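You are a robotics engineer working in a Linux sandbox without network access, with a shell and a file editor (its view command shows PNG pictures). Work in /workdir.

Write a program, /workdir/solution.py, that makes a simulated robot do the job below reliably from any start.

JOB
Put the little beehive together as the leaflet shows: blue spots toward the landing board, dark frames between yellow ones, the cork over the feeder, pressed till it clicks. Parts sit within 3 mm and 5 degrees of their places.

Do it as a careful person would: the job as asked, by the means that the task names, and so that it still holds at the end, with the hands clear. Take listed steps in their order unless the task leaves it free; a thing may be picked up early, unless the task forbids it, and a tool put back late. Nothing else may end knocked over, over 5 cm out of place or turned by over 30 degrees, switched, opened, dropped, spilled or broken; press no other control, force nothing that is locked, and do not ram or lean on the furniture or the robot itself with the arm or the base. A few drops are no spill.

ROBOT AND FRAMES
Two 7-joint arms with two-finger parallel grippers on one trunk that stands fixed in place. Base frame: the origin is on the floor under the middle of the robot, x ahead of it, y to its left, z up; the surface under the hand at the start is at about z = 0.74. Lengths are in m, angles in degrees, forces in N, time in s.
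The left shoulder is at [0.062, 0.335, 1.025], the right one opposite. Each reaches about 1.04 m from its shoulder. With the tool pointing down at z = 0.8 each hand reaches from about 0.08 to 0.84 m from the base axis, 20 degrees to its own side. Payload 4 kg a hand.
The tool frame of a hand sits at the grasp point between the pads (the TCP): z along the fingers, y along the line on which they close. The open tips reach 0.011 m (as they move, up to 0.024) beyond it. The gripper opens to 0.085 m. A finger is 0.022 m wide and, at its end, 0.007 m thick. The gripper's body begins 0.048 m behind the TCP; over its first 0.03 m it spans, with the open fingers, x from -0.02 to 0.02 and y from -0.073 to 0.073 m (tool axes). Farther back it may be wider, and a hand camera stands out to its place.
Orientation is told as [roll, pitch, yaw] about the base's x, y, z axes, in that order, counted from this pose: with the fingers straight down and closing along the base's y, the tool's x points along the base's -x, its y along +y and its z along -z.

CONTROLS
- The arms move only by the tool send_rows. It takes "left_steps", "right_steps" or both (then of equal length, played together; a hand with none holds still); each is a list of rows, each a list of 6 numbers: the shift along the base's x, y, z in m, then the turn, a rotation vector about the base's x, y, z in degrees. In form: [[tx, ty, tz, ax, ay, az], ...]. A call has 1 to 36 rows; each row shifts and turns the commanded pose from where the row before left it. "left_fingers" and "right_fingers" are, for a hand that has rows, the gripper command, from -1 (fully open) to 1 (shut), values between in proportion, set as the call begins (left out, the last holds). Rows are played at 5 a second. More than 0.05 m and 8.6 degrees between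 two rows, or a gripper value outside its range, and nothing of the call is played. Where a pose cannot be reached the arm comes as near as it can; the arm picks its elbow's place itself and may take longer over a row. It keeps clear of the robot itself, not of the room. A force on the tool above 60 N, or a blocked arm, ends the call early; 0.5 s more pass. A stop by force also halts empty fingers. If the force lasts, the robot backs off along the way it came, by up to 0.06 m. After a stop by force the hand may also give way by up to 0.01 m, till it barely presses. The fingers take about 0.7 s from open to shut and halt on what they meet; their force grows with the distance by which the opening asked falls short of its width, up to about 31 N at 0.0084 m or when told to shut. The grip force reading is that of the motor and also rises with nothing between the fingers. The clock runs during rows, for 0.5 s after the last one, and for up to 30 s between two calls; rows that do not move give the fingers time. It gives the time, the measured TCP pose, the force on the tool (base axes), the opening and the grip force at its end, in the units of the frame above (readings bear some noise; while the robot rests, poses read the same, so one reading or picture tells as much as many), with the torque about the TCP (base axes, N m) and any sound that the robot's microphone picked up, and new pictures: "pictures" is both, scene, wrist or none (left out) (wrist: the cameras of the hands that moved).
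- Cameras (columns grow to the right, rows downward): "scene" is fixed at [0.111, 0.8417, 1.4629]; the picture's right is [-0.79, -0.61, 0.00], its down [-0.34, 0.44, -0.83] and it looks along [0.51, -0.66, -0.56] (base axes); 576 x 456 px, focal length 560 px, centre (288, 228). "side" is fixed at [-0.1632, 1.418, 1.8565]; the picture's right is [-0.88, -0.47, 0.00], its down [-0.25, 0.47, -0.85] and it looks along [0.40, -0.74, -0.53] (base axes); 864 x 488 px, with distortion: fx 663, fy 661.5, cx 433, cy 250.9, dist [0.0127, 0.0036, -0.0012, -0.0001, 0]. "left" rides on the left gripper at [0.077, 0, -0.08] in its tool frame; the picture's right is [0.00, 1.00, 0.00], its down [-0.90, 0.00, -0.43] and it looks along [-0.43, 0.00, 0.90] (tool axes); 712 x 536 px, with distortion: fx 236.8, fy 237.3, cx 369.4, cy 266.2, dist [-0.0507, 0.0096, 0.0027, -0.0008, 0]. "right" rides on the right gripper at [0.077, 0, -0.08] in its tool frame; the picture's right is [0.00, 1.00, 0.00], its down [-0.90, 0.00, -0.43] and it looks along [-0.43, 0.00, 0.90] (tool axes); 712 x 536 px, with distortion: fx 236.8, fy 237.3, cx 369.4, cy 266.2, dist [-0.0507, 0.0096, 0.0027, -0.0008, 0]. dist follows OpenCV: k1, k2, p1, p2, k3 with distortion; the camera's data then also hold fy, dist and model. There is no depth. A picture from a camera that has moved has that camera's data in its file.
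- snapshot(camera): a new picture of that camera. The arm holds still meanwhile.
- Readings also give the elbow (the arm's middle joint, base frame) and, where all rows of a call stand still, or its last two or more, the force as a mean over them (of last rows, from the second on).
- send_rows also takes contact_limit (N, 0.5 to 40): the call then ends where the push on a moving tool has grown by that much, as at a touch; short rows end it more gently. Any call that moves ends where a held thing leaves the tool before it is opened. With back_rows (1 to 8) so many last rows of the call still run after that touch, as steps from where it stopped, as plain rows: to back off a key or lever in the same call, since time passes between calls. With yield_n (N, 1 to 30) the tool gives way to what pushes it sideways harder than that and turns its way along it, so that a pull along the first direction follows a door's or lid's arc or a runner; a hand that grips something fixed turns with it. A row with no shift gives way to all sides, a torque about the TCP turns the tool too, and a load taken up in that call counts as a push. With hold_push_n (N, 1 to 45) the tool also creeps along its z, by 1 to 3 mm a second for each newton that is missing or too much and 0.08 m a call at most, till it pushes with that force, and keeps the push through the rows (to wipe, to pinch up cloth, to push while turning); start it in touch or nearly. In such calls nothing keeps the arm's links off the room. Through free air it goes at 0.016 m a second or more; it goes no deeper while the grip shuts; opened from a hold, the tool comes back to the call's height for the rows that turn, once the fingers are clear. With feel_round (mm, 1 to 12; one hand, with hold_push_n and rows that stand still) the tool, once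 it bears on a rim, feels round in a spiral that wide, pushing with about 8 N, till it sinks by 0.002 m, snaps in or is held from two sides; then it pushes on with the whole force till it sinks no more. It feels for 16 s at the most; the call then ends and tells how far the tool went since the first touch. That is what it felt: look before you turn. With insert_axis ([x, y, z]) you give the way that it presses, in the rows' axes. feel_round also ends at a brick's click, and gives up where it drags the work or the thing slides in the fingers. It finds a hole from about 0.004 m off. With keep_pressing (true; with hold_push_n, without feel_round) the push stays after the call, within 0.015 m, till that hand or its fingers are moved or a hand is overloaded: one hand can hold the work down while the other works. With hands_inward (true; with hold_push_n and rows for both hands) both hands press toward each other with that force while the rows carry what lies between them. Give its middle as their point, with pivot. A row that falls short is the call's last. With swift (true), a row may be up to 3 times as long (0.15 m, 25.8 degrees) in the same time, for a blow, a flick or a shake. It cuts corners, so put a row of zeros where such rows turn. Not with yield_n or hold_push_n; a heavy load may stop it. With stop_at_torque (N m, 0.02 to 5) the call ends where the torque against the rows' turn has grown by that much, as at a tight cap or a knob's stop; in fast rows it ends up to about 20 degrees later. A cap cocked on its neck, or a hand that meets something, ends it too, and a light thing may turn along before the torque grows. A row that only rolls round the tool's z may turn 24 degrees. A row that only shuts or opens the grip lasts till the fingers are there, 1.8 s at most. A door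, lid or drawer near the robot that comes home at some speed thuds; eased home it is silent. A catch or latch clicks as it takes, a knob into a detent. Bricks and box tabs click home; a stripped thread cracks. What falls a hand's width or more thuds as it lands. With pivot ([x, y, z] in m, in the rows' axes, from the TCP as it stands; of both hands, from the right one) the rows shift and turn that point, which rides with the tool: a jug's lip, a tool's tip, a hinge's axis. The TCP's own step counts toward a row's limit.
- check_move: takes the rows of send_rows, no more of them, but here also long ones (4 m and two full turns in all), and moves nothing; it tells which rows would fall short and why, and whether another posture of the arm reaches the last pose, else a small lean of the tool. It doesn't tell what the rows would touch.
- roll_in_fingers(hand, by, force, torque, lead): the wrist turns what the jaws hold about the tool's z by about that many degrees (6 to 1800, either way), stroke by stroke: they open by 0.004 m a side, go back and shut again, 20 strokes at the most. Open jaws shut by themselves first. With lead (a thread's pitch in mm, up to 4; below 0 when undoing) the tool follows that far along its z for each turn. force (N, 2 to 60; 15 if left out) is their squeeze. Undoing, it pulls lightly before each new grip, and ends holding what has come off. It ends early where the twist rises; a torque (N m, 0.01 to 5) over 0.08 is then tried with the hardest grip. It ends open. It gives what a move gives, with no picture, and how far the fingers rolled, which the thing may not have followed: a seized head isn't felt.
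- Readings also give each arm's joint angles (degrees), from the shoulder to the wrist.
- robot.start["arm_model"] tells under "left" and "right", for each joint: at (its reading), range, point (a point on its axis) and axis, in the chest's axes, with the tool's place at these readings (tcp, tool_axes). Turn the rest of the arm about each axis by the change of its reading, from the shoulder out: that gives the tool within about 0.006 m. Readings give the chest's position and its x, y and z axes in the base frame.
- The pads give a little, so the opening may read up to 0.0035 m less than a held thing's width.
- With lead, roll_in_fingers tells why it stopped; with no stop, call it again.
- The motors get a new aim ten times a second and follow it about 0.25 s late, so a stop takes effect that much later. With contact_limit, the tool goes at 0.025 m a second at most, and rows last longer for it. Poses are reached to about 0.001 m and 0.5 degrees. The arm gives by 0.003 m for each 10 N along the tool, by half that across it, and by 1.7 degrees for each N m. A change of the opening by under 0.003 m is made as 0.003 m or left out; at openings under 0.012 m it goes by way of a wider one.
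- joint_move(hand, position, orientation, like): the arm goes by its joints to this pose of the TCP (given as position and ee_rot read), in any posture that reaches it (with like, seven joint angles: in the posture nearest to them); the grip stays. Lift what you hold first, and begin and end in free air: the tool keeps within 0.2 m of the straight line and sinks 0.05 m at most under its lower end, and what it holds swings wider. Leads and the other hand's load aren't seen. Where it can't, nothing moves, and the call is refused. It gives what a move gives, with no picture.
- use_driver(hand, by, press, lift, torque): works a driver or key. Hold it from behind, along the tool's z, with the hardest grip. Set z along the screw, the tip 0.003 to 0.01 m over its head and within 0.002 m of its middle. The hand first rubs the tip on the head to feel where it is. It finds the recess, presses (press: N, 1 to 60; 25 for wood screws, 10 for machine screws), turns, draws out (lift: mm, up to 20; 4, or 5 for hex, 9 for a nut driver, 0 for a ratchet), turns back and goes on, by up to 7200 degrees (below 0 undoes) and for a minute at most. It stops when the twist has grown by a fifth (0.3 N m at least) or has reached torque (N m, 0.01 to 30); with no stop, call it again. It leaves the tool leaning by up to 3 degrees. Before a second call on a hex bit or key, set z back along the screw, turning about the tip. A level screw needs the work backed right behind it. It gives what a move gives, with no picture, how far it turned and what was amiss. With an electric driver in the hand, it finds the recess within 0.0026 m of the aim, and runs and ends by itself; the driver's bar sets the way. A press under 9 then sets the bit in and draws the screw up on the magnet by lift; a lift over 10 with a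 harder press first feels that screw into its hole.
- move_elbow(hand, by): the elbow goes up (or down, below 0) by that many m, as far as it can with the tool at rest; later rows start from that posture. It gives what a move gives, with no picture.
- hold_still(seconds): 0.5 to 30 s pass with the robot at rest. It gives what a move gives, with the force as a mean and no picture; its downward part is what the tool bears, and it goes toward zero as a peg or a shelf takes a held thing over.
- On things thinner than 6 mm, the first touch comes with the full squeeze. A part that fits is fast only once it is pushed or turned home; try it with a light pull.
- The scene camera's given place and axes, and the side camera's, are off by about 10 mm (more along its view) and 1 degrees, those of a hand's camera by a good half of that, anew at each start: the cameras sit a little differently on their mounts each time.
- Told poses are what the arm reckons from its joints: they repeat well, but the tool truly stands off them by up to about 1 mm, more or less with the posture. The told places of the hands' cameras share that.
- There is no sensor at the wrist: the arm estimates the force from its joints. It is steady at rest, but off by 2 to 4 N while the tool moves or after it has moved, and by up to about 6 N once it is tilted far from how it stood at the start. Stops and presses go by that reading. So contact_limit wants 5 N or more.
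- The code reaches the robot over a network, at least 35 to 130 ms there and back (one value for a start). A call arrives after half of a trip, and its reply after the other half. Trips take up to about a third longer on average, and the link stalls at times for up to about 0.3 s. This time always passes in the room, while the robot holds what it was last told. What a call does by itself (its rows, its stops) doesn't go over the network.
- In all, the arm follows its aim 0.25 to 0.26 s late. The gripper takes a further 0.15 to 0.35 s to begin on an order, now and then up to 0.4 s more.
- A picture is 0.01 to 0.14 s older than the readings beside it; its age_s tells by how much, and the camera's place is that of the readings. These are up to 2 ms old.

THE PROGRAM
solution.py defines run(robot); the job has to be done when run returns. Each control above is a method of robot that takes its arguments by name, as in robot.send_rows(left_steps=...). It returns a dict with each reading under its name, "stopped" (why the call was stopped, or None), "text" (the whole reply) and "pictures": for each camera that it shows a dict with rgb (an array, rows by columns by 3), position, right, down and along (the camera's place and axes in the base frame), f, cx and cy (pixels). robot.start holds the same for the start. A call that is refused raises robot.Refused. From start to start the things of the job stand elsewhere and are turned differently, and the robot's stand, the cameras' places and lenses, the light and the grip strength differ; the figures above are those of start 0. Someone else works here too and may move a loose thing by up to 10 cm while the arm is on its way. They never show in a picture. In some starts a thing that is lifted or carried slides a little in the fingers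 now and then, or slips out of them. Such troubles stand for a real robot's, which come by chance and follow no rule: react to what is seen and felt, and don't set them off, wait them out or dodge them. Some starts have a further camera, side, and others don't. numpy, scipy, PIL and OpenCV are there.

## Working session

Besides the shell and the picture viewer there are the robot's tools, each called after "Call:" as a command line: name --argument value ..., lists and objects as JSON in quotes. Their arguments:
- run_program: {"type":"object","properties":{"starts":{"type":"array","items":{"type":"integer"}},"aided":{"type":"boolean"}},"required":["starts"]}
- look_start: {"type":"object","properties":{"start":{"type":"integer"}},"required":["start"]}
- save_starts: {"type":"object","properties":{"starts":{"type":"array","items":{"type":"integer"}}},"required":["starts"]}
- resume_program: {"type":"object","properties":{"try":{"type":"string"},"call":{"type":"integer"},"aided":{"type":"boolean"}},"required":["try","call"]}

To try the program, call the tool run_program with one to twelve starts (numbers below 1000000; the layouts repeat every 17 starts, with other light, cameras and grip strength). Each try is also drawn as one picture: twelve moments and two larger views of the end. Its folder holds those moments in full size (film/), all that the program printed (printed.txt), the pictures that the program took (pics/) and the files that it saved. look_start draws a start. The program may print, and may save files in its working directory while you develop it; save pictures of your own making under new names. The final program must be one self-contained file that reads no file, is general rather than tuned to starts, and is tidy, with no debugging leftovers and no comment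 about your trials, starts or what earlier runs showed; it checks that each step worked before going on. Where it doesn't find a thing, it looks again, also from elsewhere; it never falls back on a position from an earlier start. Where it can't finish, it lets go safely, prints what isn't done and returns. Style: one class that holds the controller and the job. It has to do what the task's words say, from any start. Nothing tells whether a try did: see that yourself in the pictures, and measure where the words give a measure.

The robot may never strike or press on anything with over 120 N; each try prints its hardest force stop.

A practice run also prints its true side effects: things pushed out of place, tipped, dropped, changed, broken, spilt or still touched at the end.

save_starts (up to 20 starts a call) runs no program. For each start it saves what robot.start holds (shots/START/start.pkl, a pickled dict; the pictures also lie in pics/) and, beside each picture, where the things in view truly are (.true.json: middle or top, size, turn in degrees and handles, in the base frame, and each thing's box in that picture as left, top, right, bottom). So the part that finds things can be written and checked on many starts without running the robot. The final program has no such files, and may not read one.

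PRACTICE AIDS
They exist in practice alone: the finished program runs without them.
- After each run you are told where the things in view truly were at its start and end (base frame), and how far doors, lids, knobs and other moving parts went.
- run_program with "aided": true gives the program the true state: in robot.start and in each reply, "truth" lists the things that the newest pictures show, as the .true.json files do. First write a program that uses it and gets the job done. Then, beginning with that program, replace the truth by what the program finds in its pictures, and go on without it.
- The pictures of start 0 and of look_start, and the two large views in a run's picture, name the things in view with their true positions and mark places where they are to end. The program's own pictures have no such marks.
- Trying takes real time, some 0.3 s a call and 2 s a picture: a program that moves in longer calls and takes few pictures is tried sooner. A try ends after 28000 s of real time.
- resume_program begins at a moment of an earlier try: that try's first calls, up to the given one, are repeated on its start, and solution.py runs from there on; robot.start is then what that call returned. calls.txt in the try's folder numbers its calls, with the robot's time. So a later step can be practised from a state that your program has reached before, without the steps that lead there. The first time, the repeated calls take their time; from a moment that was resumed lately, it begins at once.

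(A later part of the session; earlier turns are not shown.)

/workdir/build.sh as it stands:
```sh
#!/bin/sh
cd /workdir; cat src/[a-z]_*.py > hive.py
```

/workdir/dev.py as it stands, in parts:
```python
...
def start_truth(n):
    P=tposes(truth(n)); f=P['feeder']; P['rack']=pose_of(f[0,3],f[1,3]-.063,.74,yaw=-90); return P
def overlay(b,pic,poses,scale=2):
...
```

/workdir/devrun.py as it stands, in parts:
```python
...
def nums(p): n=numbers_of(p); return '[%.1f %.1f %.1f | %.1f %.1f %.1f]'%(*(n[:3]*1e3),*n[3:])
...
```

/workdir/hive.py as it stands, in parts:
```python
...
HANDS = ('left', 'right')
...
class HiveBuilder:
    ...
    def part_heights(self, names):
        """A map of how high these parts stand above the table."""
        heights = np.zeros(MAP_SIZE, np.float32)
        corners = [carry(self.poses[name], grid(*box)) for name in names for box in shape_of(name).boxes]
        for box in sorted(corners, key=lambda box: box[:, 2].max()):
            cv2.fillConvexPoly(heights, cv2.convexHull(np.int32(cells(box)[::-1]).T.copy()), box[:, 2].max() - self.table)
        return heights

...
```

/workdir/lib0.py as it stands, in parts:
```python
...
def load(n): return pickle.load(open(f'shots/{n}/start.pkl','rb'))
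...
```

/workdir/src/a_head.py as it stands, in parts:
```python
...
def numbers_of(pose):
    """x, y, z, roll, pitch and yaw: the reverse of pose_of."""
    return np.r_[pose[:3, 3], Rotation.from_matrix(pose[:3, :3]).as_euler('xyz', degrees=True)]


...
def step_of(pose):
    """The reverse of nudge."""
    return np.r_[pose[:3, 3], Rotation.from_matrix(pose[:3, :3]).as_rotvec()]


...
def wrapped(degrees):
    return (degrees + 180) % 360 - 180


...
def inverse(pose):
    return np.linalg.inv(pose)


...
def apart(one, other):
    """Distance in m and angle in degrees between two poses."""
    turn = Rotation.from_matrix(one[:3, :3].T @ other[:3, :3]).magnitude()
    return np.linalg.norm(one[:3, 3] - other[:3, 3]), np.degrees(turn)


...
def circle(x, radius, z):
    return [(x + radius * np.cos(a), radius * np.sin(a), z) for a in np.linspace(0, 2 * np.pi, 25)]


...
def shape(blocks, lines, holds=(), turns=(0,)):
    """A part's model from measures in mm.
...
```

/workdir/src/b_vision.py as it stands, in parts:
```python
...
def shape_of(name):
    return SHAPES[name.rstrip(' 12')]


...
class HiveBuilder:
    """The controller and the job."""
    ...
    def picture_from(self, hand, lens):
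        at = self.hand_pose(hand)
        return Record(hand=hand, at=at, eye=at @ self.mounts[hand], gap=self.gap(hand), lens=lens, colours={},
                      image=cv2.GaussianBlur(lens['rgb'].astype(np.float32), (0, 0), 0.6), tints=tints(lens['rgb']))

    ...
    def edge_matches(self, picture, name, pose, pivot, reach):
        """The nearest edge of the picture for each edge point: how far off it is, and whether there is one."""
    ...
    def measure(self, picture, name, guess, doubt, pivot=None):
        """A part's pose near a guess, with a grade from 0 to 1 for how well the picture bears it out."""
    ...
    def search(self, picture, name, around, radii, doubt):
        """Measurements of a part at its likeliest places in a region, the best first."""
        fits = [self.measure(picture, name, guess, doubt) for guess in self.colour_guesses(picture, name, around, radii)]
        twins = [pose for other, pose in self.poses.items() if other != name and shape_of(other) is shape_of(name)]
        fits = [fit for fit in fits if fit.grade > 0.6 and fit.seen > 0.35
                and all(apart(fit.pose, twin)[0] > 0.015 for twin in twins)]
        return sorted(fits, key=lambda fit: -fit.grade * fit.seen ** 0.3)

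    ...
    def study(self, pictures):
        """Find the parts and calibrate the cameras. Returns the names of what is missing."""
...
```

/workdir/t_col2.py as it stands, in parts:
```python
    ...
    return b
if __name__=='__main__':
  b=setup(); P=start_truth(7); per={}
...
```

```bash
cd /workdir; cat src/b_vision.py
```

```text
def tints(rgb):
    """log(red / green), log(blue / green) and log(brightness) of each pixel."""
    red, green, blue = np.log(cv2.GaussianBlur(rgb.astype(np.float32), (0, 0), 0.7) + 4).transpose(2, 0, 1)
    return np.dstack([red - green, blue - green, green])


def shape_of(name):
    return SHAPES[name.rstrip(' 12')]


def spread(*values):
    """Three lengths in mm and three angles in degrees, as m and radians."""
    return np.r_[np.array(values[:3]) * MM, np.radians(values[3:])]


# How far a part may be off: the moves that are tried through, and what is left to the fit.
RESTING = Record(moves=spread(7, 7, 0, 0, 0, 4), slack=spread(5, 5, 0.3, 0.05, 0.05, 3))
UNSURE = Record(moves=spread(12, 12, 0, 0, 0, 6), slack=spread(8, 8, 6, 1.5, 1.5, 4))
GRIPPED = Record(moves=spread(6, 0, 6, 0, 4, 0), slack=spread(3, 0.5, 2, 0.7, 1.5, 0.7))

LOOSE_PARTS = ('floor', 'roof', 'slide', 'body', 'cover', 'cork')
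INSERTS = ('feeder', 'excluder', 'honey frame 1', 'honey frame 2', 'brood frame 1', 'brood frame 2')
RAIL_HEIGHT = 76 * MM
BLUE_SPOTS = np.array([(-105, 0, 48), (-72, 64, 48), (-72, -64, 48)]) * MM

# Views over each hand's half of the table: x, y outward from the middle, z, pitch and turn of the wrist.
SURVEY_VIEWS = ((0.48, 0.30, 1.00, -15, -100), (0.52, 0.12, 1.00, 20, -100), (0.54, 0.22, 1.05, 15, 0),
                (0.48, 0.12, 0.98, -15, 100), (0.52, 0.32, 1.00, 20, 100))


class HiveBuilder:
    """The controller and the job."""

    def __init__(self, robot):
        self.robot = robot
        self.reading = robot.start
        self.table = TABLE_HEIGHT
        self.bare_table = np.ones(MAP_SIZE, bool)
        self.poses = {}
        self.hive = ['floor']
        self.load = None
        self.mounts, self.table_tints = {}, {}
        for hand in HANDS:
            lens = robot.start['pictures'][hand]
            eye = pose_of(*lens['position'])
            eye[:3, :3] = Rotation.from_matrix(np.array([lens['right'], lens['down'], lens['along']]).T).as_matrix()
            self.mounts[hand] = inverse(self.hand_pose(hand)) @ eye
            self.table_tints[hand] = self.table_tint(self.picture_from(hand, lens))

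    # Pictures

    def picture_from(self, hand, lens):
        at = self.hand_pose(hand)
        return Record(hand=hand, at=at, eye=at @ self.mounts[hand], gap=self.gap(hand), lens=lens, colours={},
                      image=cv2.GaussianBlur(lens['rgb'].astype(np.float32), (0, 0), 0.6), tints=tints(lens['rgb']))

    def photograph(self, hand):
        return self.picture_from(hand, self.robot.snapshot(camera=hand)['pictures'][hand])

    def in_view(self, picture, points, poses):
        """Which points are in the picture, with neither the gripper nor one of the given parts in front?"""
        seen = project(picture, points)[1]
        screens = [(picture.at, hand_boxes(picture.gap)[:-3] + [-2 * MM, 2 * MM])]
        for pose, boxes in screens + [(pose, shape_of(name).boxes) for name, pose in poses.items()]:
            back = inverse(pose)
            seen[seen] = ~hidden(carry(back, points[seen]), carry(back, picture.eye[:3, 3]), boxes)
        return seen

    def table_tint(self, picture):
        """The commonest colour on the table in front of the robot."""
        points = grid(np.arange(0.35, 0.85, 0.005), np.arange(-0.4, 0.5, 0.005), [self.table])
        pixels = project(picture, points[self.in_view(picture, points, {})])[0]
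        found = sample(picture.tints, pixels[None])[0]
        found = found[(found[:, 2] > np.percentile(found[:, 2], 25)) & (found[:, 0] < 0.1)]
        tries = found[::max(1, len(found) // 300)]
        alike = (abs(found[None] - tries[:, None]) < [0.03, 0.04, 0.25]).all(-1)
        return np.median(found[alike[alike.sum(1).argmax()]], axis=0)

    def likeness(self, picture, colour):
        """From 0 to 1, how well each pixel fits a colour."""
        if colour not in picture.colours:
            middle, tolerance = COLOURS[colour]
            off = (((picture.tints - self.table_tints[picture.hand] - middle) / tolerance) ** 2).sum(-1)
            picture.colours[colour] = (1 / (1 + (off / 1.6) ** 3)).astype(np.float32)
        return picture.colours[colour]

    def colour_match(self, picture, name, pose):
        model = shape_of(name)
        points = carry(pose, model.spots)
        seen = self.in_view(picture, points, {**self.poses, name: pose})
        if not seen.any():
            return 0.0
        pixels = np.round(project(picture, points[seen])[0]).astype(int)
        fits = [self.likeness(picture, colour)[v, u] for colour, (u, v) in zip(model.colours[seen], pixels)]
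        return np.average(fits, weights=model.weights[seen])

    def colour_guesses(self, picture, name, around, radii):
        """The likeliest upright poses of a part in a region, by the colours of its top faces."""
        model, cell = shape_of(name), 3.5 * MM
        yaws = np.arange(0, 360 // len(model.turns), 5)
        spots = np.r_[model.spots, model.rim]
        colours = [*model.colours] + [model.colours[0]] * len(model.rim)
        weights = np.r_[model.weights, [-0.4 / len(model.rim)] * len(model.rim)].astype(np.float32)
        border = int(np.hypot(*spots[:, :2].T).max() / cell) + 2
        xs, ys = (middle + cell * np.arange(-int(radius / cell) - border, int(radius / cell) + border + 1)
                  for middle, radius in zip(around, radii))
        covered = np.zeros(picture.image.shape[:2], np.uint8)
        for box in hand_boxes(picture.gap)[:-3]:
            pixels, within = project(picture, carry(picture.at, shell(box[None], 0.01)))
            if within.any():
                cv2.fillConvexPoly(covered, cv2.convexHull(pixels[within].astype(np.int32)), 1)
        layers = {}
        for height, colour in set(zip(spots[:, 2], colours)):
            pixels, within = project(picture, grid(xs, ys, [around[2] + height]))
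            layer = sample(np.where(covered, np.float32(0.3), self.likeness(picture, colour)),
                           pixels.reshape(len(xs), len(ys), 2))
            layers[height, colour] = np.where(within.reshape(layer.shape), layer, np.float32(0.3))
        rows, columns = len(xs) - 2 * border, len(ys) - 2 * border
        scores = np.zeros((len(yaws), rows, columns), np.float32)
        for score, yaw in zip(scores, yaws):
            corners = np.round(carry(pose_of(yaw=yaw), spots)[:, :2] / cell).astype(int) + border
            for (i, j), height, colour, weight in zip(corners, spots[:, 2], colours, weights):
                score += weight * layers[height, colour][i:i + rows, j:j + columns]
        guesses = []
        while len(guesses) < 4 and scores.max() > 0.3:
            k, i, j = np.unravel_index(scores.argmax(), scores.shape)
            guesses.append(pose_of(xs[i + border], ys[j + border], around[2], yaw=yaws[k]))
            similar = abs(wrapped((yaws - yaws[k]) * len(model.turns))) <= 15 * len(model.turns)
            scores[similar, max(i - 3, 0):i + 4, max(j - 3, 0):j + 4] = 0
        return guesses

    # Edges

    def edge_profiles(self, picture, name, pose, pivot, reach):
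        """The picture's contrast across those edges of a part that can be seen, up to reach pixels to each side."""
        model = shape_of(name)
        points = carry(pose, model.edges)
        seen = self.in_view(picture, points, {**self.poses, name: pose})
        if seen.sum() < 8:
            return None
        points = points[seen]
        pixels = project(picture, points)[0]
        slopes = np.stack([project(picture, points + step)[0] - pixels for step in np.eye(3) * 1e-4], -1) / 1e-4
        along = np.einsum('nij,nj->ni', slopes, model.tangents[seen] @ pose[:3, :3].T)
        along /= np.linalg.norm(along, axis=1, keepdims=True)
        across = np.c_[along[:, 1], -along[:, 0]]
        slopes = np.einsum('ni,nij->nj', across, slopes)
        levers = np.c_[slopes @ pivot[:3, :3], np.cross(points - pivot[:3, 3], slopes) @ pivot[:3, :3]]
        offsets = np.arange(-2 * reach - 3, 2 * reach + 4) / 2
        line = pixels[:, None] + offsets[:, None] * across[:, None]
        strip = sum(sample(picture.image, line + side * along[:, None]) for side in (-1.5, -0.5, 0.5, 1.5)) / 4
        contrast = np.linalg.norm(strip[:, 2:] - strip[:, :-2], axis=2) / np.exp(self.table_tints[picture.hand][2])
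        peaks = (contrast[:, 1:-1] >= contrast[:, :-2]) & (contrast[:, 1:-1] > contrast[:, 2:])
        return Record(seen=seen, pixels=pixels, levers=levers, contrast=contrast, offsets=offsets[2:-2],
                      strength=peaks * np.clip(contrast[:, 1:-1] / 0.15 - 0.15, 0, 1))

    def vote(self, picture, name, pose, pivot, moves):
        """The pose within the moves, each taken either way, at which most edges meet edges of the picture."""
        probe = self.edge_profiles(picture, name, pose, pivot, 1)
        if probe is None:
            return pose
        effect = probe.levers * moves
        sizes = np.percentile(abs(effect), 75, axis=0)
        counts = np.minimum(np.ceil(sizes / 1.2), 9).astype(int)
        tries = grid(*(np.arange(-count, count + 1) / max(count, 1) for count in counts))
        reach = int(min(abs(effect).sum(1).max(), 60)) + 1
        strength = self.edge_profiles(picture, name, pose, pivot, reach).strength
        blur = max(1.2, 1.1 * (sizes / np.maximum(counts, 1)).max())
        support = cv2.GaussianBlur(strength, (2 * int(3 * blur) + 1, 1), blur) * np.sqrt(2 * np.pi) * blur
        columns = np.clip(np.round(2 * (tries @ effect.T + reach)).astype(int) + 1, 0, support.shape[1] - 1)
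        scores = np.minimum(support, 1)[np.arange(len(effect)), columns].mean(1) - 0.01 * (tries ** 2).sum(1)
        return nudged(pose, pivot, tries[scores.argmax()] * moves)

    def edge_matches(self, picture, name, pose, pivot, reach):
        """The nearest edge of the picture for each edge point: how far off it is, and whether there is one."""
        edges = self.edge_profiles(picture, name, pose, pivot, reach)
        if edges is not None:
            score = edges.strength * np.exp(-(edges.offsets / reach) ** 2)
            best = score.argmax(1)
            before, peak, after = (edges.contrast[np.arange(len(score)), best + k] for k in range(3))
            edges.errors = edges.offsets[best] + 0.25 * (before - after) / np.minimum(before - 2 * peak + after, -1e-6)
            edges.found = score.max(1) > 0.02
        return edges

    def measure(self, picture, name, guess, doubt, pivot=None):
        """A part's pose near a guess, with a grade from 0 to 1 for how well the picture bears it out."""
        pivot = guess if pivot is None else pivot
        start = self.vote(picture, name, guess, pivot, doubt.moves)
        total = np.zeros(6)
        for reach in (3, 2, 2):
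            edges = self.edge_matches(picture, name, nudged(start, pivot, total), pivot, reach)
            if edges is None:
                return Record(pose=guess, grade=0.0, seen=0.0)
            step = np.zeros(6)
            for _ in range(4):
                weights = edges.found / (1 + ((edges.errors - edges.levers @ step) / (0.25 * reach)) ** 2)
                knowledge = edges.levers.T @ (edges.levers * weights[:, None]) + np.diag(doubt.slack ** -2)
                step = np.linalg.solve(knowledge, edges.levers.T @ (weights * edges.errors) - total / doubt.slack ** 2)
            total += step
        pose = nudged(start, pivot, total)
        allowed = np.maximum(0.8, 0.5 * MM * np.linalg.norm(edges.levers[:, :3], axis=1))
        met = edges.found & (abs(edges.errors - edges.levers @ step) < allowed)
        lengthwise = abs(shape_of(name).tangents[edges.seen, 0]) > 0.7
        weakest = min(met[group].mean() if group.sum() >= 3 else 0 for group in (lengthwise, ~lengthwise))
        grade = (weakest + met.mean()) / 2 * min(1, self.colour_match(picture, name, pose) / 0.6)
        return Record(pose=pose, grade=grade, seen=edges.seen.mean(), covariance=np.linalg.inv(knowledge))

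    def search(self, picture, name, around, radii, doubt):
        """Measurements of a part at its likeliest places in a region, the best first."""
        fits = [self.measure(picture, name, guess, doubt) for guess in self.colour_guesses(picture, name, around, radii)]
        twins = [pose for other, pose in self.poses.items() if other != name and shape_of(other) is shape_of(name)]
        fits = [fit for fit in fits if fit.grade > 0.6 and fit.seen > 0.35
                and all(apart(fit.pose, twin)[0] > 0.015 for twin in twins)]
        return sorted(fits, key=lambda fit: -fit.grade * fit.seen ** 0.3)

    # The survey

    def survey_pictures(self, hand):
        """Take pictures of a hand's half of the table from several sides."""
        side = 1 if hand == 'left' else -1
        pictures = []
        for x, y, z, pitch, twist in SURVEY_VIEWS:
            heading = np.degrees(np.arctan2(side * y - SHOULDERS[hand][1], x - SHOULDERS[hand][0]))
            self.go(hand, pose_of(x, side * y, z, 0, pitch, heading + 180 + twist), FULL_OPENING)
            pictures.append(self.photograph(hand))
        return pictures

    def find_in(self, pictures, name, doubt):
        """Set a part's pose from the first place where two of the pictures agree on it."""
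        around, radii = (0.58, 0.05, self.table), (0.34, 0.7)
        if name in INSERTS:
            around, radii = raised(self.poses['rack'], RAIL_HEIGHT)[:3, 3], (0.13, 0.13)
            pictures = sorted(pictures, key=lambda picture: np.hypot(*(picture.eye[:2, 3] - around[:2])))
        for picture in pictures:
            for fit in self.search(picture, name, around, radii, doubt):
                checks = [self.measure(other, name, level(fit.pose, around[2]), doubt) for other in pictures]
                checks = [check for check in checks if check.grade > 0.65 and check.seen > 0.4]
                if len(checks) >= 2:
                    best = min(checks, key=lambda check: np.trace(check.covariance[:2, :2]))
                    self.poses[name] = level(best.pose, around[2])
                    return True
        return False

    def calibrate(self, pictures):
        """Find how the cameras truly sit on the hands, from parts seen from several sides."""
        names = [name for name in self.poses if name != 'cork' and name not in INSERTS]
        sightings = []
        for picture in pictures:
            for number, name in enumerate(names):
                fit = self.measure(picture, name, self.poses[name], UNSURE)
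                if fit.grade > 0.7 and fit.seen > 0.4:
                    covariance = fit.covariance + np.diag(spread(0.3, 0.3, 0.3, 0.08, 0.08, 0.08) ** 2)
                    sightings.append((picture, number, inverse(picture.eye) @ fit.pose,
                                      inverse(np.linalg.cholesky(covariance))))

        def unpack(values):
            mounts = {hand: self.mounts[hand] @ nudge(values[6 * k:6 * k + 6]) for k, hand in enumerate(HANDS)}
            steps = values[13:].reshape(-1, 3)
            return mounts, [self.poses[name] @ nudge([x, y, values[12], 0, 0, turn])
                            for name, (x, y, turn) in zip(names, steps)]

        def misfit(values):
            mounts, poses = unpack(values)
            errors = [weight @ step_of(inverse(poses[number]) @ picture.at @ mounts[picture.hand] @ seen)
                      for picture, number, seen, weight in sightings]
            table_error = (self.table + values[12] - TABLE_HEIGHT) / (1.5 * MM)
            return np.r_[np.ravel(errors), values[:12] / np.tile(spread(10, 10, 10, 1, 1, 1), 2), table_error]

        values = least_squares(misfit, np.zeros(13 + 3 * len(names)), loss='soft_l1', x_scale=MM).x
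        values = least_squares(misfit, values, loss='cauchy', f_scale=1.5, x_scale=MM).x
        self.mounts, poses = unpack(values)
        self.poses.update(zip(names, poses))
        self.table += values[12]
        for picture in pictures:
            picture.eye = picture.at @ self.mounts[picture.hand]

    def blue_end(self, picture, pose):
        """Above 0 where a picture shows the body's blue spots at the front of this pose, below 0 at its back."""
        evidence = 0
        for sign, turned in ((1, pose), (-1, pose @ pose_of(yaw=180))):
            points = carry(turned, BLUE_SPOTS)
            seen = self.in_view(picture, points, {**self.poses, 'body': turned})
            pixels = project(picture, points)[0]
            tall = np.linalg.norm(project(picture, points + [0, 0, 0.012])[0] - pixels, axis=1) > 2.5
            found = sample(picture.tints, pixels[None])[0] - self.table_tints[picture.hand]
            evidence += sign * np.clip(3 * (found[:, 1] - found[:, 0]), -1, 1)[seen & tall].sum()
        return evidence

    def map_table(self, pictures):
        """Mark where the bare table top was seen, or a part stands on it."""
        points = grid(*(corner + MAP_CELL * np.arange(size) for corner, size in zip(MAP_CORNER, MAP_SIZE)), [self.table])
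        votes = np.zeros(MAP_SIZE)
        for picture in pictures:
            pixels, within = project(picture, points)
            alike = sample(self.likeness(picture, 'table'), pixels.reshape(*MAP_SIZE, 2))
            votes += within.reshape(MAP_SIZE) & (alike > 0.6)
        known = ((votes >= 2) | (self.part_heights(self.poses) > 0)).astype(np.uint8)
        for operation, size in ((cv2.MORPH_OPEN, 3), (cv2.MORPH_CLOSE, 21)):
            known = cv2.morphologyEx(known, operation, np.ones((size, size), np.uint8))
        patches = cv2.connectedComponents(known)[1]
        self.bare_table = patches == patches[cells(self.poses['floor'][:3, 3])]

    def study(self, pictures):
        """Find the parts and calibrate the cameras. Returns the names of what is missing."""
        pictures = sorted(pictures, key=lambda picture: -picture.eye[2, 3])
        for name in LOOSE_PARTS[:-1] + ('rack',):
            if name not in self.poses:
                self.find_in(pictures, name, UNSURE)
        if 'floor' not in self.poses or 'rack' not in self.poses:
            return ['floor or rack']
        self.calibrate(pictures)
        self.calibrate(pictures)
        for name in LOOSE_PARTS + INSERTS:
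            if name not in self.poses:
                self.find_in(pictures, name, RESTING)
        if 'body' in self.poses:
            evidence = sum(self.blue_end(picture, self.poses['body']) for picture in pictures)
            self.poses['body'] = self.poses['body'] @ pose_of(yaw=180 * (evidence < 0))
            if abs(evidence) < 1.5:
                del self.poses['body']
        self.map_table(pictures)
        return [name for name in LOOSE_PARTS + INSERTS if name not in self.poses]

    def survey(self):
        for hand in HANDS:
            self.park(hand, afresh=True)
        for _ in range(3):
            missing = self.study(self.survey_pictures('right') + self.survey_pictures('left'))
            if not missing:
                return
        raise RuntimeError('not found: ' + ', '.join(missing))
```

```bash
cd /workdir; cat src/c_move.py src/z_tail.py; cat devrun.py; cat solution.py; cat dev.py; cat lib0.py
```

```text
    # Moving

    def hand_pose(self, hand):
        return pose_of(*self.reading[hand + '_position'], *self.reading[hand + '_ee_rot'])

    def gap(self, hand):
        return self.reading[hand + '_finger_gap']

    def send(self, hand, rows, gap=None, **options):
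        """Play rows. Returns why they were stopped, if they were."""
        if gap is not None:
            options[hand + '_fingers'] = float(np.clip(1 - 2 * gap / FULL_OPENING, -1, 1))
        for first in range(0, len(rows), 36):
            self.reading = self.robot.send_rows(**{hand + '_steps': rows[first:first + 36]}, **options)
            if self.reading['stopped']:
                break
        if self.load and self.load.hand == hand and gap is None:
            self.poses[self.load.name] = self.hand_pose(hand) @ self.load.grip
            if self.gap(hand) < self.load.width - 4 * MM:
                name, self.load = self.load.name, None
                raise RuntimeError(f'the {name} left the fingers')
        return self.reading['stopped']

    def follow(self, hand, poses, gap=None, **options):
        poses = [self.hand_pose(hand), *poses]
        rows = [[*map(float, after[:3, 3] - before[:3, 3]),
                 *map(float, Rotation.from_matrix(after[:3, :3] @ before[:3, :3].T).as_rotvec(degrees=True))]
                for before, after in zip(poses, poses[1:])]
        return self.send(hand, rows + [STILL], gap, **options)

    def line_to(self, hand, goal, stride):
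        start, end = numbers_of(self.hand_pose(hand)), numbers_of(goal)
        end[5] = start[5] + wrapped(end[5] - start[5])
        return between(start, end, stride)

    def move(self, hand, goal, stride=0.025):
        """A straight move through free air."""
        stopped = self.follow(hand, self.line_to(hand, goal, stride))
        if stopped:
            raise RuntimeError(stopped)

    def settle(self, hand, goal):
        """A straight move that ends as exactly as the arm can."""
        for _ in range(3):
            distance, angle = apart(self.hand_pose(hand), goal)
            if distance < 0.3 * MM and angle < 0.12:
                break
            self.move(hand, goal, 0.012)

    def feel(self, hand, goal, force=8):
        """A slow, straight move that ends at a touch. Returns whether there was one."""
        for _ in range(3):
            before = self.hand_pose(hand)
            way = goal[:3, 3] - before[:3, 3]
            length = np.linalg.norm(way)
            left = np.r_[np.arange(length - 5 * MM, 12 * MM, -5 * MM), np.arange(min(length, 12 * MM), 0, -2 * MM), 0]
            poses = [shifted(goal, -way * rest / length) for rest in left]
            if not self.follow(hand, poses, contact_limit=force):
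                return False
            if apart(before, self.hand_pose(hand))[0] < 1.5 * MM or apart(goal, self.hand_pose(hand))[0] < 4.5 * MM:
                break
        return True

    def part_heights(self, names):
        """A map of how high these parts stand above the table."""
        heights = np.zeros(MAP_SIZE, np.float32)
        corners = [carry(self.poses[name], grid(*box)) for name in names for box in shape_of(name).boxes]
        for box in sorted(corners, key=lambda box: box[:, 2].max()):
            cv2.fillConvexPoly(heights, cv2.convexHull(np.int32(cells(box)[::-1]).T.copy()), box[:, 2].max() - self.table)
        return heights

    def ground(self, without=(), margin=0.0):
        """A map of the height of all obstacles. What is not seen as table, beyond the parts, counts as a steep bank."""
        heights = self.part_heights([name for name in self.poses if name not in without])
        bank = cv2.distanceTransform((~self.bare_table).astype(np.uint8), cv2.DIST_L2, 3) * MAP_CELL
        bank[:cells(np.array([0.55, 0]))[0]] = 0
        heights = np.maximum(heights, np.minimum(1.8 * bank, 0.28))
        size = 2 * int(margin / MAP_CELL) + 1
        return self.table + margin + cv2.dilate(heights, np.ones((size, size), np.uint8))

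    @staticmethod
    def clear(poses, points, ground):
        for pose in poses:
            placed = carry(pose, points)
            if (placed[:, 2] < ground[cells(placed)]).any():
                return False
        return True

    def bulk(self, hand, gap):
        """Points all over a hand and what it holds, in the hand's frame."""
        points = shell(hand_boxes(gap), 12 * MM)
        if self.load and self.load.hand == hand:
            points = np.r_[points, carry(self.load.grip, shape_of(self.load.name).shell)]
        return points

    def route(self, hand, goal, gap):
        """Waypoints to a pose: up, across and down, if need be by way of a place where the wrist turns with ease."""
        start, end = numbers_of(self.hand_pose(hand)), numbers_of(goal)
        ground = self.ground([self.load.name] if self.load else [], 12 * MM)
        points = self.bulk(hand, max(gap, self.gap(hand)))
        outward = (start[:2] + end[:2]) / 2 - SHOULDERS[hand][:2]
        middle = SHOULDERS[hand][:2] + 0.47 * outward / np.linalg.norm(outward)

        def above(numbers, height):
            while height > numbers[2] and not np.isfinite(strain(hand, pose_of(*numbers[:2], height, *numbers[3:]))[0]):
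                height -= 0.01
            return np.r_[numbers[:2], max(height, numbers[2]), numbers[3:]]

        ways = []
        for turn in (end[5] - start[5] + extra for extra in (-360, 0, 360)):
            if abs(turn) < 330:
                last = np.r_[end[:5], start[5] + turn]
                ways.append((abs(turn) / 1000, [start, start, last, last]))
                for height in np.arange(min(start[2], end[2]) + 0.02, 1.14, 0.02):
                    up, down = above(start, height), above(last, height)
                    cost = abs(turn) / 1000 + max(height - start[2], 0) + max(height - end[2], 0) + 0.01
                    ways.append((cost, [start, up, down, last]))
                    ways.append((cost + 0.3, [start, up, np.r_[middle, height, start[3:]],
                                              np.r_[middle, height, last[3:]], down, last]))
        for _, way in sorted(ways, key=lambda entry: entry[0]):
            across = [pose for one, other in zip(way[1:-2], way[2:-1]) for pose in between(one, other, 0.02)]
            strains = strain(hand, across)
            out_of_reach = np.isinf(strains) & np.logical_or.accumulate(np.isfinite(strains))
            if np.isfinite(strains[-1]) and not out_of_reach.any() and self.clear(across, points, ground):
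                return way
        return None

    def go(self, hand, goal, gap=None):
        """Bring a hand, with what it holds, to a pose over the obstacles. The other hand makes way."""
        self.park(HANDS[hand == 'left'])
        way = self.route(hand, goal, gap or 0)
        if way is None:
            raise RuntimeError(f'no way for the {hand} hand')
        stride = 0.03 if self.load else 0.042
        poses = [pose for one, other in zip(way, way[1:]) if (one != other).any() for pose in between(one, other, stride)]
        stopped = self.follow(hand, poses, gap)
        if stopped:
            raise RuntimeError(stopped)

    def park(self, hand, afresh=False):
        """Put a hand out of the way at its own side; afresh, with the arm's posture set anew."""
        side = 1 if hand == 'left' else -1
        home = pose_of(0.36, side * 0.56, 1.1, yaw=180 + side * 37)
        if afresh:
            numbers = numbers_of(home).tolist()
            self.reading = self.robot.joint_move(hand=hand, position=numbers[:3], orientation=numbers[3:],
                                                 like=posture(hand, home)[0].tolist())
        elif apart(self.hand_pose(hand), home)[0] > 0.02:
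            self.go(hand, home)


def run(robot):
    HiveBuilder(robot).assemble()
import pickle,time
from hive import *
import hive
from dev import tposes
np.set_printoptions(precision=4,suppress=True,linewidth=220)
def nums(p): n=numbers_of(p); return '[%.1f %.1f %.1f | %.1f %.1f %.1f]'%(*(n[:3]*1e3),*n[3:])
class Dev(HiveBuilder):
    npic=0; truth=None
    def photograph(s,hand):
        r=s.robot.snapshot(camera=hand); p=s.picture_from(hand,r['pictures'][hand])
        s.npic+=1
        if r.get('truth'): s.truth=tposes(r['truth']); s.raw=r['truth']
        pickle.dump(dict(hand=hand,lens=p.lens,reading={k:v for k,v in s.reading.items() if k not in('pictures','truth','arm_model')},truth=r.get('truth'),
             state={k:getattr(s,k) for k in('poses','mounts','table','table_tints','hive','load')}),open('p%03d.pkl'%s.npic,'wb'))
        print('PIC',s.npic,hand,nums(p.at),'t',s.reading['t'])
        return p
    def send(s,hand,rows,gap=None,**o):
        try: return super().send(hand,rows,gap,**o)
        finally:
            r=s.reading; snd=[l for l in r['text'].split('\n') if 'sound' in l.lower() or 'click' in l.lower()]
            print('  send',hand[0],len(rows),gap,o or '',nums(s.hand_pose(hand)),'F',r[hand+'_force'],'g',r[hand+'_finger_gap'],'J',np.round(r[hand+'_joint angles']).astype(int).tolist(),(r['stopped'] or '')[:90],snd or '')
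import sys; sys.path.insert(0,'/workdir')
from devrun import *
def run(robot):
    b=Dev(robot)
    for hand in HANDS: b.park(hand,afresh=True)
    b.survey_pictures('right'); b.survey_pictures('left')
from hive import *
import hive,pickle,glob,os
from lib0 import load,truth
np.set_printoptions(precision=3,suppress=True,linewidth=200)
NM={'hive floor':'floor','floor slide':'slide','hive body':'body','hive feeder':'feeder','queen excluder':'excluder','honey frame':'honey frame','brood frame':'brood frame','inner cover':'cover','feed cork':'cork','hive roof':'roof'}
INS=('feeder','excluder','honey frame','brood frame')
def tposes(T):
    out={}
    for t in sorted(T,key=lambda t:-t['centre'][1]):
        if t['name'] not in NM: continue
        k=NM[t['name']]; P=pose_of(*t['centre'][:2],t['foot_top_z'][0],yaw=t['yaw'])
        if k=='floor': P=P@pose_of(.0185)
        if k=='slide': P=P@pose_of(0,.0236)
        if k in INS: P=raised(P,.068 if 'frame' in k else .066)
        if 'frame' in k: k+=' 2' if k+' 1' in out else ' 1'
        out[k]=P
    return out
def start_truth(n):
    P=tposes(truth(n)); f=P['feeder']; P['rack']=pose_of(f[0,3],f[1,3]-.063,.74,yaw=-90); return P
def overlay(b,pic,poses,scale=2):
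    im=cv2.resize((255*(pic.lens['rgb'][...,::-1]/255.)**.8).astype(np.uint8),None,fx=scale,fy=scale,interpolation=cv2.INTER_CUBIC)
    for n,p in poses.items():
        e=b.edge_matches(pic,n,p,2,poses)
        if e is None: continue
        for u,f,er in zip(e.pixels,e.found,e.errors):
            col=(0,0,255) if not f else (0,255,0) if abs(er)<.8 else (255,0,255)
            cv2.circle(im,tuple(np.round(((u+.5)*scale-.5)*16).astype(int)),14,col,-1,cv2.LINE_AA,4)
    return np.ascontiguousarray(im[::-1,::-1])
import pickle, json, numpy as np, glob
def load(n): return pickle.load(open(f'shots/{n}/start.pkl','rb'))
def truth(n):
    out={}
    for f in glob.glob(f'shots/{n}/pics/*.true.json'):
        for t in json.load(open(f))['things']:
            out[(t['name'],tuple(t['centre']))]=t
    return list(out.values())
```

View /workdir/start0/pics/000_scene.png

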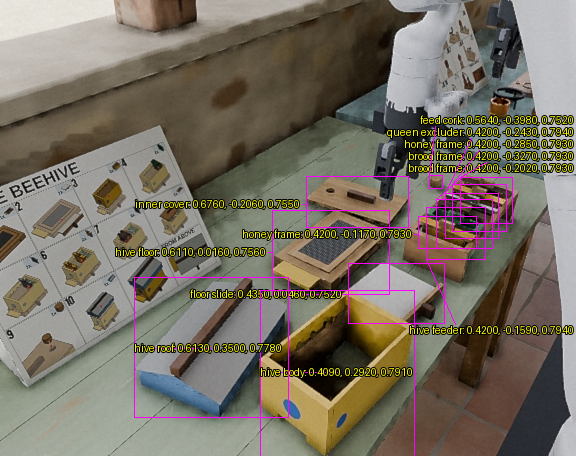

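```bash
cd /workdir; ./build.sh; cat > t_study.py <<'EOF'
import sys,time
from dev import *
from devrun import nums
def loadrun(run,n,idx=range(1,11)):
    b=HiveBuilder(Record(start=load(n))); pics=[]
    for i in idx:
        d=pickle.load(open(f'runs/{run}_start{n}/p{i:03d}.pkl','rb')); b.reading=d['reading']; pics.append(b.picture_from(d['hand'],d['lens']))
    return b,pics
def report(b,T):
    for k,p in b.poses.items():
        cands=[t for kk,t in T.items() if kk.rstrip(' 12')==k.rstrip(' 12')]
        t=min(cands,key=lambda t:apart(t,p)[0]); e=numbers_of(inverse(t)@p); tn=len(shape_of(k).turns)
        print('  %-14s dx %.1f dy %.1f dz %.1f dyaw %.2f'%(k,*((p-t)[:3,3]*1e3),wrapped(e[5]*tn)/tn))
if __name__=='__main__':
  for n in map(int,sys.argv[2:]):
    b,pics=loadrun(sys.argv[1],n); m0=dict(b.mounts); t=time.time()
    print(n,'tints',b.table_tints); print('missing',b.study(pics),'time %.1f'%(time.time()-t),'table',b.table)
    for h in HANDS: s=step_of(inverse(m0[h])@b.mounts[h]); print(h,s[:3]*1e3,np.degrees(s[3:]))
    report(b,start_truth(n))
    im=np.dstack([b.bare_table*120]*3).astype(np.uint8); im[...,1]=np.maximum(im[...,1],(b.part_heights(b.poses)>0)*255)
    cv2.imwrite(f'pics/map{n}.png',im[::-1,::-1])
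EOF
python t_study.py 010 7 8 15 16
```

```text
7 tints {'left': array([-0.0639, -0.1196,  5.0049], dtype=float32), 'right': array([-0.0506, -0.1336,  5.0468], dtype=float32)}
missing ['body', 'feeder', 'excluder', 'honey frame 1', 'honey frame 2', 'brood frame 1', 'brood frame 2'] time 13.5 table 0.7403132815505912
left [ 5.6589  3.8203 -6.5758] [-0.1915 -0.4126  0.3309]
right [-5.4536 -8.4065  3.371 ] [-0.4526  0.4409  0.1722]
  floor          dx 0.0 dy -0.8 dz 0.3 dyaw -0.61
  roof           dx 0.7 dy -1.4 dz 0.3 dyaw -0.09
  slide          dx 0.3 dy -0.6 dz 0.3 dyaw -0.36
  cover          dx 0.2 dy -0.6 dz 0.3 dyaw -0.60
  rack           dx -19.3 dy 543.5 dz 0.3 dyaw 13.19
  cork           dx 0.4 dy -0.0 dz 0.3 dyaw 15.00
8 tints {'left': array([-0.0791, -0.081 ,  5.1938], dtype=float32), 'right': array([-0.0311, -0.1258,  5.0188], dtype=float32)}
missing ['floor or rack'] time 7.9 table 0.74
left [0. 0. 0.] [-0.  0.  0.]
right [0. 0. 0.] [-0.  0.  0.]
  floor          dx -8.1 dy 30.9 dz 0.0 dyaw -0.50
  roof           dx -5.7 dy -6.4 dz 0.0 dyaw -1.16
  slide          dx 2.5 dy 1.3 dz 0.0 dyaw -0.70
  body           dx -3.7 dy -2.7 dz 0.0 dyaw 179.40
  cover          dx -3.9 dy 2.9 dz 0.0 dyaw -0.12
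15 tints {'left': array([-0.155 , -0.0673,  4.8616], dtype=float32), 'right': array([-0.0769, -0.1409,  5.2041], dtype=float32)}
missing [] time 11.2 table 0.7401363847835506
left [ 0.8641 -0.3638 -5.0654] [-0.2661  0.3709 -0.2036]
right [ 4.4822 -2.5091 -1.0852] [-0.1051 -0.0479  0.1414]
  floor          dx -0.8 dy -0.2 dz 0.1 dyaw 0.30
  roof           dx 0.2 dy -0.7 dz 0.1 dyaw -0.11
  slide          dx 0.3 dy -0.1 dz 0.1 dyaw -0.34
  body           dx -0.4 dy -0.5 dz 0.1 dyaw 0.27
  cover          dx -0.7 dy -0.7 dz 0.1 dyaw 0.36
  rack           dx -0.9 dy 0.6 dz 0.1 dyaw -0.20
  cork           dx -1.3 dy 0.1 dz 0.1 dyaw 12.00
  feeder         dx -0.1 dy -0.5 dz 0.1 dyaw -0.00
  excluder       dx -0.3 dy -0.2 dz 0.1 dyaw -0.12
  honey frame 1  dx -0.9 dy -0.7 dz 0.1 dyaw -0.02
  honey frame 2  dx -0.3 dy -0.4 dz 0.1 dyaw -0.07
  brood frame 1  dx -1.1 dy -0.6 dz 0.1 dyaw 0.16
  brood frame 2  dx -0.6 dy -0.7 dz 0.1 dyaw 0.23
16 tints {'left': array([-0.0919, -0.0918,  4.9542], dtype=float32), 'right': array([-0.0636, -0.1177,  5.0045], dtype=float32)}
missing [] time 10.2 table 0.7401000448448848
left [-0.6607  0.9834 -1.5164] [0.424  0.4577 0.0276]
right [ 1.5501 -1.8195 -1.181 ] [ 0.3826  0.3556 -0.3458]
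  floor          dx -0.9 dy -1.2 dz 0.1 dyaw 0.28
  roof           dx -0.6 dy -1.5 dz 0.1 dyaw 0.50
  slide          dx -1.0 dy -0.6 dz 0.1 dyaw -0.26
  body           dx -0.1 dy -0.9 dz 0.1 dyaw -0.40
  cover          dx -0.9 dy -0.3 dz 0.1 dyaw -0.13
  rack           dx -1.0 dy 1.0 dz 0.1 dyaw 0.03
  cork           dx -0.6 dy 0.3 dz 0.1 dyaw -2.00
  feeder         dx 10.3 dy -0.7 dz 0.1 dyaw 0.45
  excluder       dx 0.9 dy -1.3 dz 0.1 dyaw 0.27
  honey frame 1  dx 1.0 dy 0.0 dz 0.1 dyaw -0.02
  honey frame 2  dx -0.6 dy -0.7 dz 0.1 dyaw -0.15
  brood frame 1  dx 0.2 dy -0.6 dz 0.1 dyaw 0.14
  brood frame 2  dx 6.6 dy -0.1 dz 0.1 dyaw -0.06
```

```bash
cd /workdir; python - <<'EOF'
s=open('dev.py').read()
s=s[:s.index('def overlay')]+'''def overlay(b,pic,poses,scale=2):
    im=cv2.resize((255*(pic.lens['rgb'][...,::-1]/255.)**.8).astype(np.uint8),None,fx=scale,fy=scale,interpolation=cv2.INTER_CUBIC)
    old=b.poses; b.poses=dict(poses)
    for n,p in poses.items():
        e=b.edge_matches(pic,n,p,p,2)
        if e is None: continue
        for u,f,er in zip(e.pixels,e.found,e.errors):
            col=(0,0,255) if not f else (0,255,0) if abs(er)<.8 else (255,0,255)
            cv2.circle(im,tuple(np.round(((u+.5)*scale-.5)*16).astype(int)),14,col,-1,cv2.LINE_AA,4)
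    b.poses=old
    return np.ascontiguousarray(im[::-1,::-1])
def montage(ims,cols,name):
    h,w=ims[0].shape[:2]; ims=[cv2.resize(i,(w,h)) for i in ims]
    while len(ims)%cols: ims.append(np.zeros_like(ims[0]))
    cv2.imwrite(name,np.vstack([np.hstack(ims[i:i+cols]) for i in range(0,len(ims),cols)]))
'''
open('dev.py','w').write(s)
EOF
cat > t_v.py <<'EOF'
from t_study import *
n=int(sys.argv[2]); b,pics=loadrun(sys.argv[1],n)
montage([cv2.resize(overlay(b,p,{},1),(475,357),interpolation=cv2.INTER_AREA) for p in pics],4,'pics/v.png')
EOF
python t_v.py 010 8
```

```text
(no output)
```

View /workdir/pics/v.png

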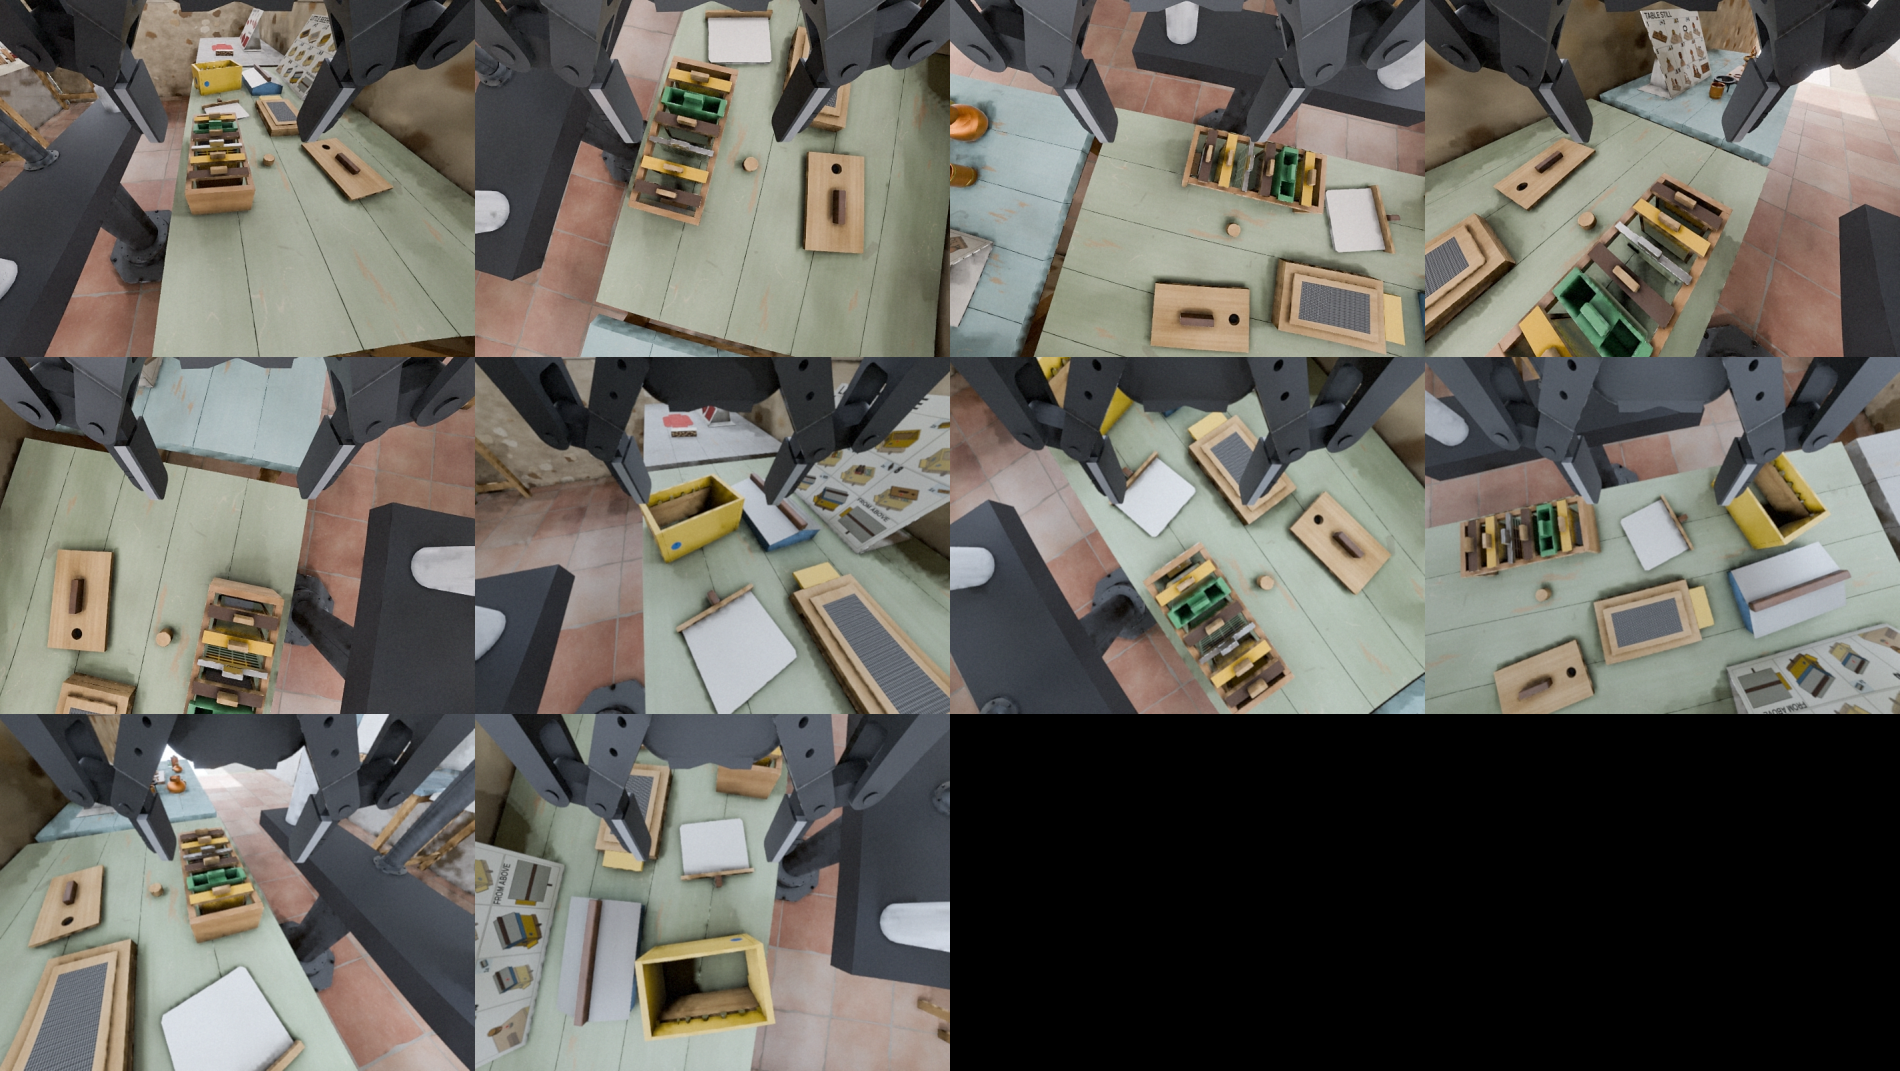

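```bash
cd /workdir; cat > t_v.py <<'EOF'
from t_study import *
n=int(sys.argv[2]); b,pics=loadrun(sys.argv[1],n); T=start_truth(n)
for name in sys.argv[3:]:
  print(name,nums(T[name]))
  for i,p in enumerate(pics):
    t=time.time()
    z=b.table+(RAIL_HEIGHT if name in INSERTS else 0)
    fits=b.search(p,name,(0.58,0.05,z),(0.34,0.7),UNSURE); dt=time.time()-t
    m=b.measure(p,name,T[name],UNSURE)
    print(i,'%.2fs'%dt,'true: %.2f %.2f'%(m.grade,m.seen),nums(inverse(T[name])@m.pose),'|',' ; '.join('%.2f %.2f d%.0f a%.0f'%(f.grade,f.seen,apart(f.pose,T[name])[0]*1e3,apart(f.pose,T[name])[1]) for f in fits))
EOF
python t_v.py 010 8 floor feeder rack
```

```text
floor [716.6 159.5 740.0 | 0.0 0.0 -88.0]
0 0.81s true: 0.98 0.43 [-2.6 8.1 4.1 | 1.3 0.4 -0.2] | 0.98 0.43 d9 a1 ; 0.98 0.43 d9 a1 ; 0.98 0.43 d9 a1 ; 0.69 0.51 d16 a3
1 0.80s true: 1.00 0.05 [-7.6 11.9 1.0 | -0.1 -0.1 1.5] | 
2 0.84s true: 0.56 1.00 [8.4 -7.9 0.6 | 0.3 0.2 -0.4] | 0.69 0.98 d30 a1 ; 0.65 0.93 d45 a1 ; 0.62 1.00 d29 a1 ; 0.62 1.00 d17 a1
3 0.87s true: 1.00 0.34 [-7.8 -8.0 7.0 | -0.2 0.0 -0.4] | 
4 0.85s true: 0.40 0.27 [3.7 -10.1 0.7 | 0.6 0.2 -1.6] | 
5 0.86s true: 0.87 0.72 [1.7 0.2 -1.4 | -0.1 0.1 -1.6] | 0.88 0.72 d2 a2 ; 0.87 0.72 d2 a2 ; 0.87 0.72 d2 a2
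6 0.90s true: 1.00 0.27 [4.3 3.6 2.2 | 0.1 0.3 -1.3] | 
7 0.88s true: 0.96 1.00 [-4.8 -2.3 -2.9 | -0.4 0.5 -1.3] | 0.96 1.00 d6 a1 ; 0.96 1.00 d6 a1 ; 0.96 1.00 d6 a1
8 0.92s true: 1.00 0.56 [4.5 -4.6 -2.5 | -0.3 -0.2 -1.5] | 1.00 0.56 d7 a2 ; 0.81 0.68 d7 a179 ; 0.67 0.66 d36 a2 ; 0.67 0.66 d36 a2
9 0.87s true: 0.94 0.24 [4.7 -10.2 -2.0 | -0.7 -0.7 -1.4] | 
feeder [470.0 -9.0 816.0 | 0.0 0.0 -90.0]
0 0.15s true: 0.87 0.90 [6.4 2.3 7.1 | 0.3 1.1 -0.3] | 0.88 0.90 d10 a180 ; 0.66 0.91 d15 a174
1 0.17s true: 1.00 0.44 [-3.3 3.7 4.2 | 0.1 0.0 0.3] | 1.00 0.43 d6 a180 ; 0.65 0.49 d5 a178
2 0.15s true: 0.66 1.00 [-17.3 -0.0 -6.8 | 1.2 -0.3 -0.2] | 
3 0.16s true: 0.70 0.86 [-11.2 1.9 -7.4 | 0.9 1.7 -0.6] | 
4 0.16s true: 0.70 0.38 [0.8 -12.1 -1.5 | 0.2 0.0 -0.2] | 0.63 0.40 d4 a178
5 0.12s true: 0.00 0.00 [0.0 0.0 0.0 | 0.0 0.0 0.0] | 
6 0.15s true: 0.82 1.00 [-2.5 1.9 6.0 | -0.8 0.3 -1.7] | 0.87 1.00 d4 a179 ; 0.87 1.00 d4 a179
7 0.15s true: 0.80 1.00 [-10.7 -1.1 0.8 | 0.1 0.5 -1.1] | 0.75 1.00 d12 a178 ; 0.62 1.00 d10 a180
8 0.15s true: 0.69 0.91 [-3.6 -1.3 2.7 | -0.5 -0.7 -1.1] | 0.89 0.91 d6 a179 ; 0.88 0.91 d6 a179 ; 0.61 0.91 d6 a174
9 0.12s true: 0.00 0.00 [0.0 0.0 0.0 | 0.0 0.0 0.0] | 
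rack [470.0 -72.0 740.0 | 0.0 0.0 -90.0]
0 0.17s true: 0.46 1.00 [1.8 0.2 1.6 | 0.1 -0.2 0.0] | 
1 0.22s true: 0.41 0.69 [1.6 3.0 0.2 | -0.4 -0.0 0.2] | 
2 0.19s true: 0.10 0.92 [-6.8 2.2 1.9 | -0.2 -0.4 0.2] | 0.82 0.74 d344 a178
3 0.18s true: 0.22 0.74 [-11.9 -3.7 -1.2 | -0.1 -0.1 -0.0] | 
4 0.18s true: 0.39 0.64 [-12.6 -9.9 0.4 | 0.2 0.2 0.1] | 0.64 0.69 d11 a180
5 0.22s true: 0.00 0.00 [0.0 0.0 0.0 | 0.0 0.0 0.0] | 0.77 0.46 d267 a179 ; 0.76 0.46 d267 a179
6 0.21s true: 0.74 0.96 [-0.0 2.5 -4.9 | 0.6 0.4 -0.9] | 0.73 0.96 d5 a179
7 0.23s true: 0.22 0.93 [-4.4 -3.2 -3.6 | 0.9 -1.3 0.0] | 
8 0.18s true: 0.60 1.00 [-0.8 -7.8 -1.0 | -0.1 0.1 -1.0] | 
9 0.15s true: 0.00 0.00 [0.0 0.0 0.0 | 0.0 0.0 0.0] | 
```

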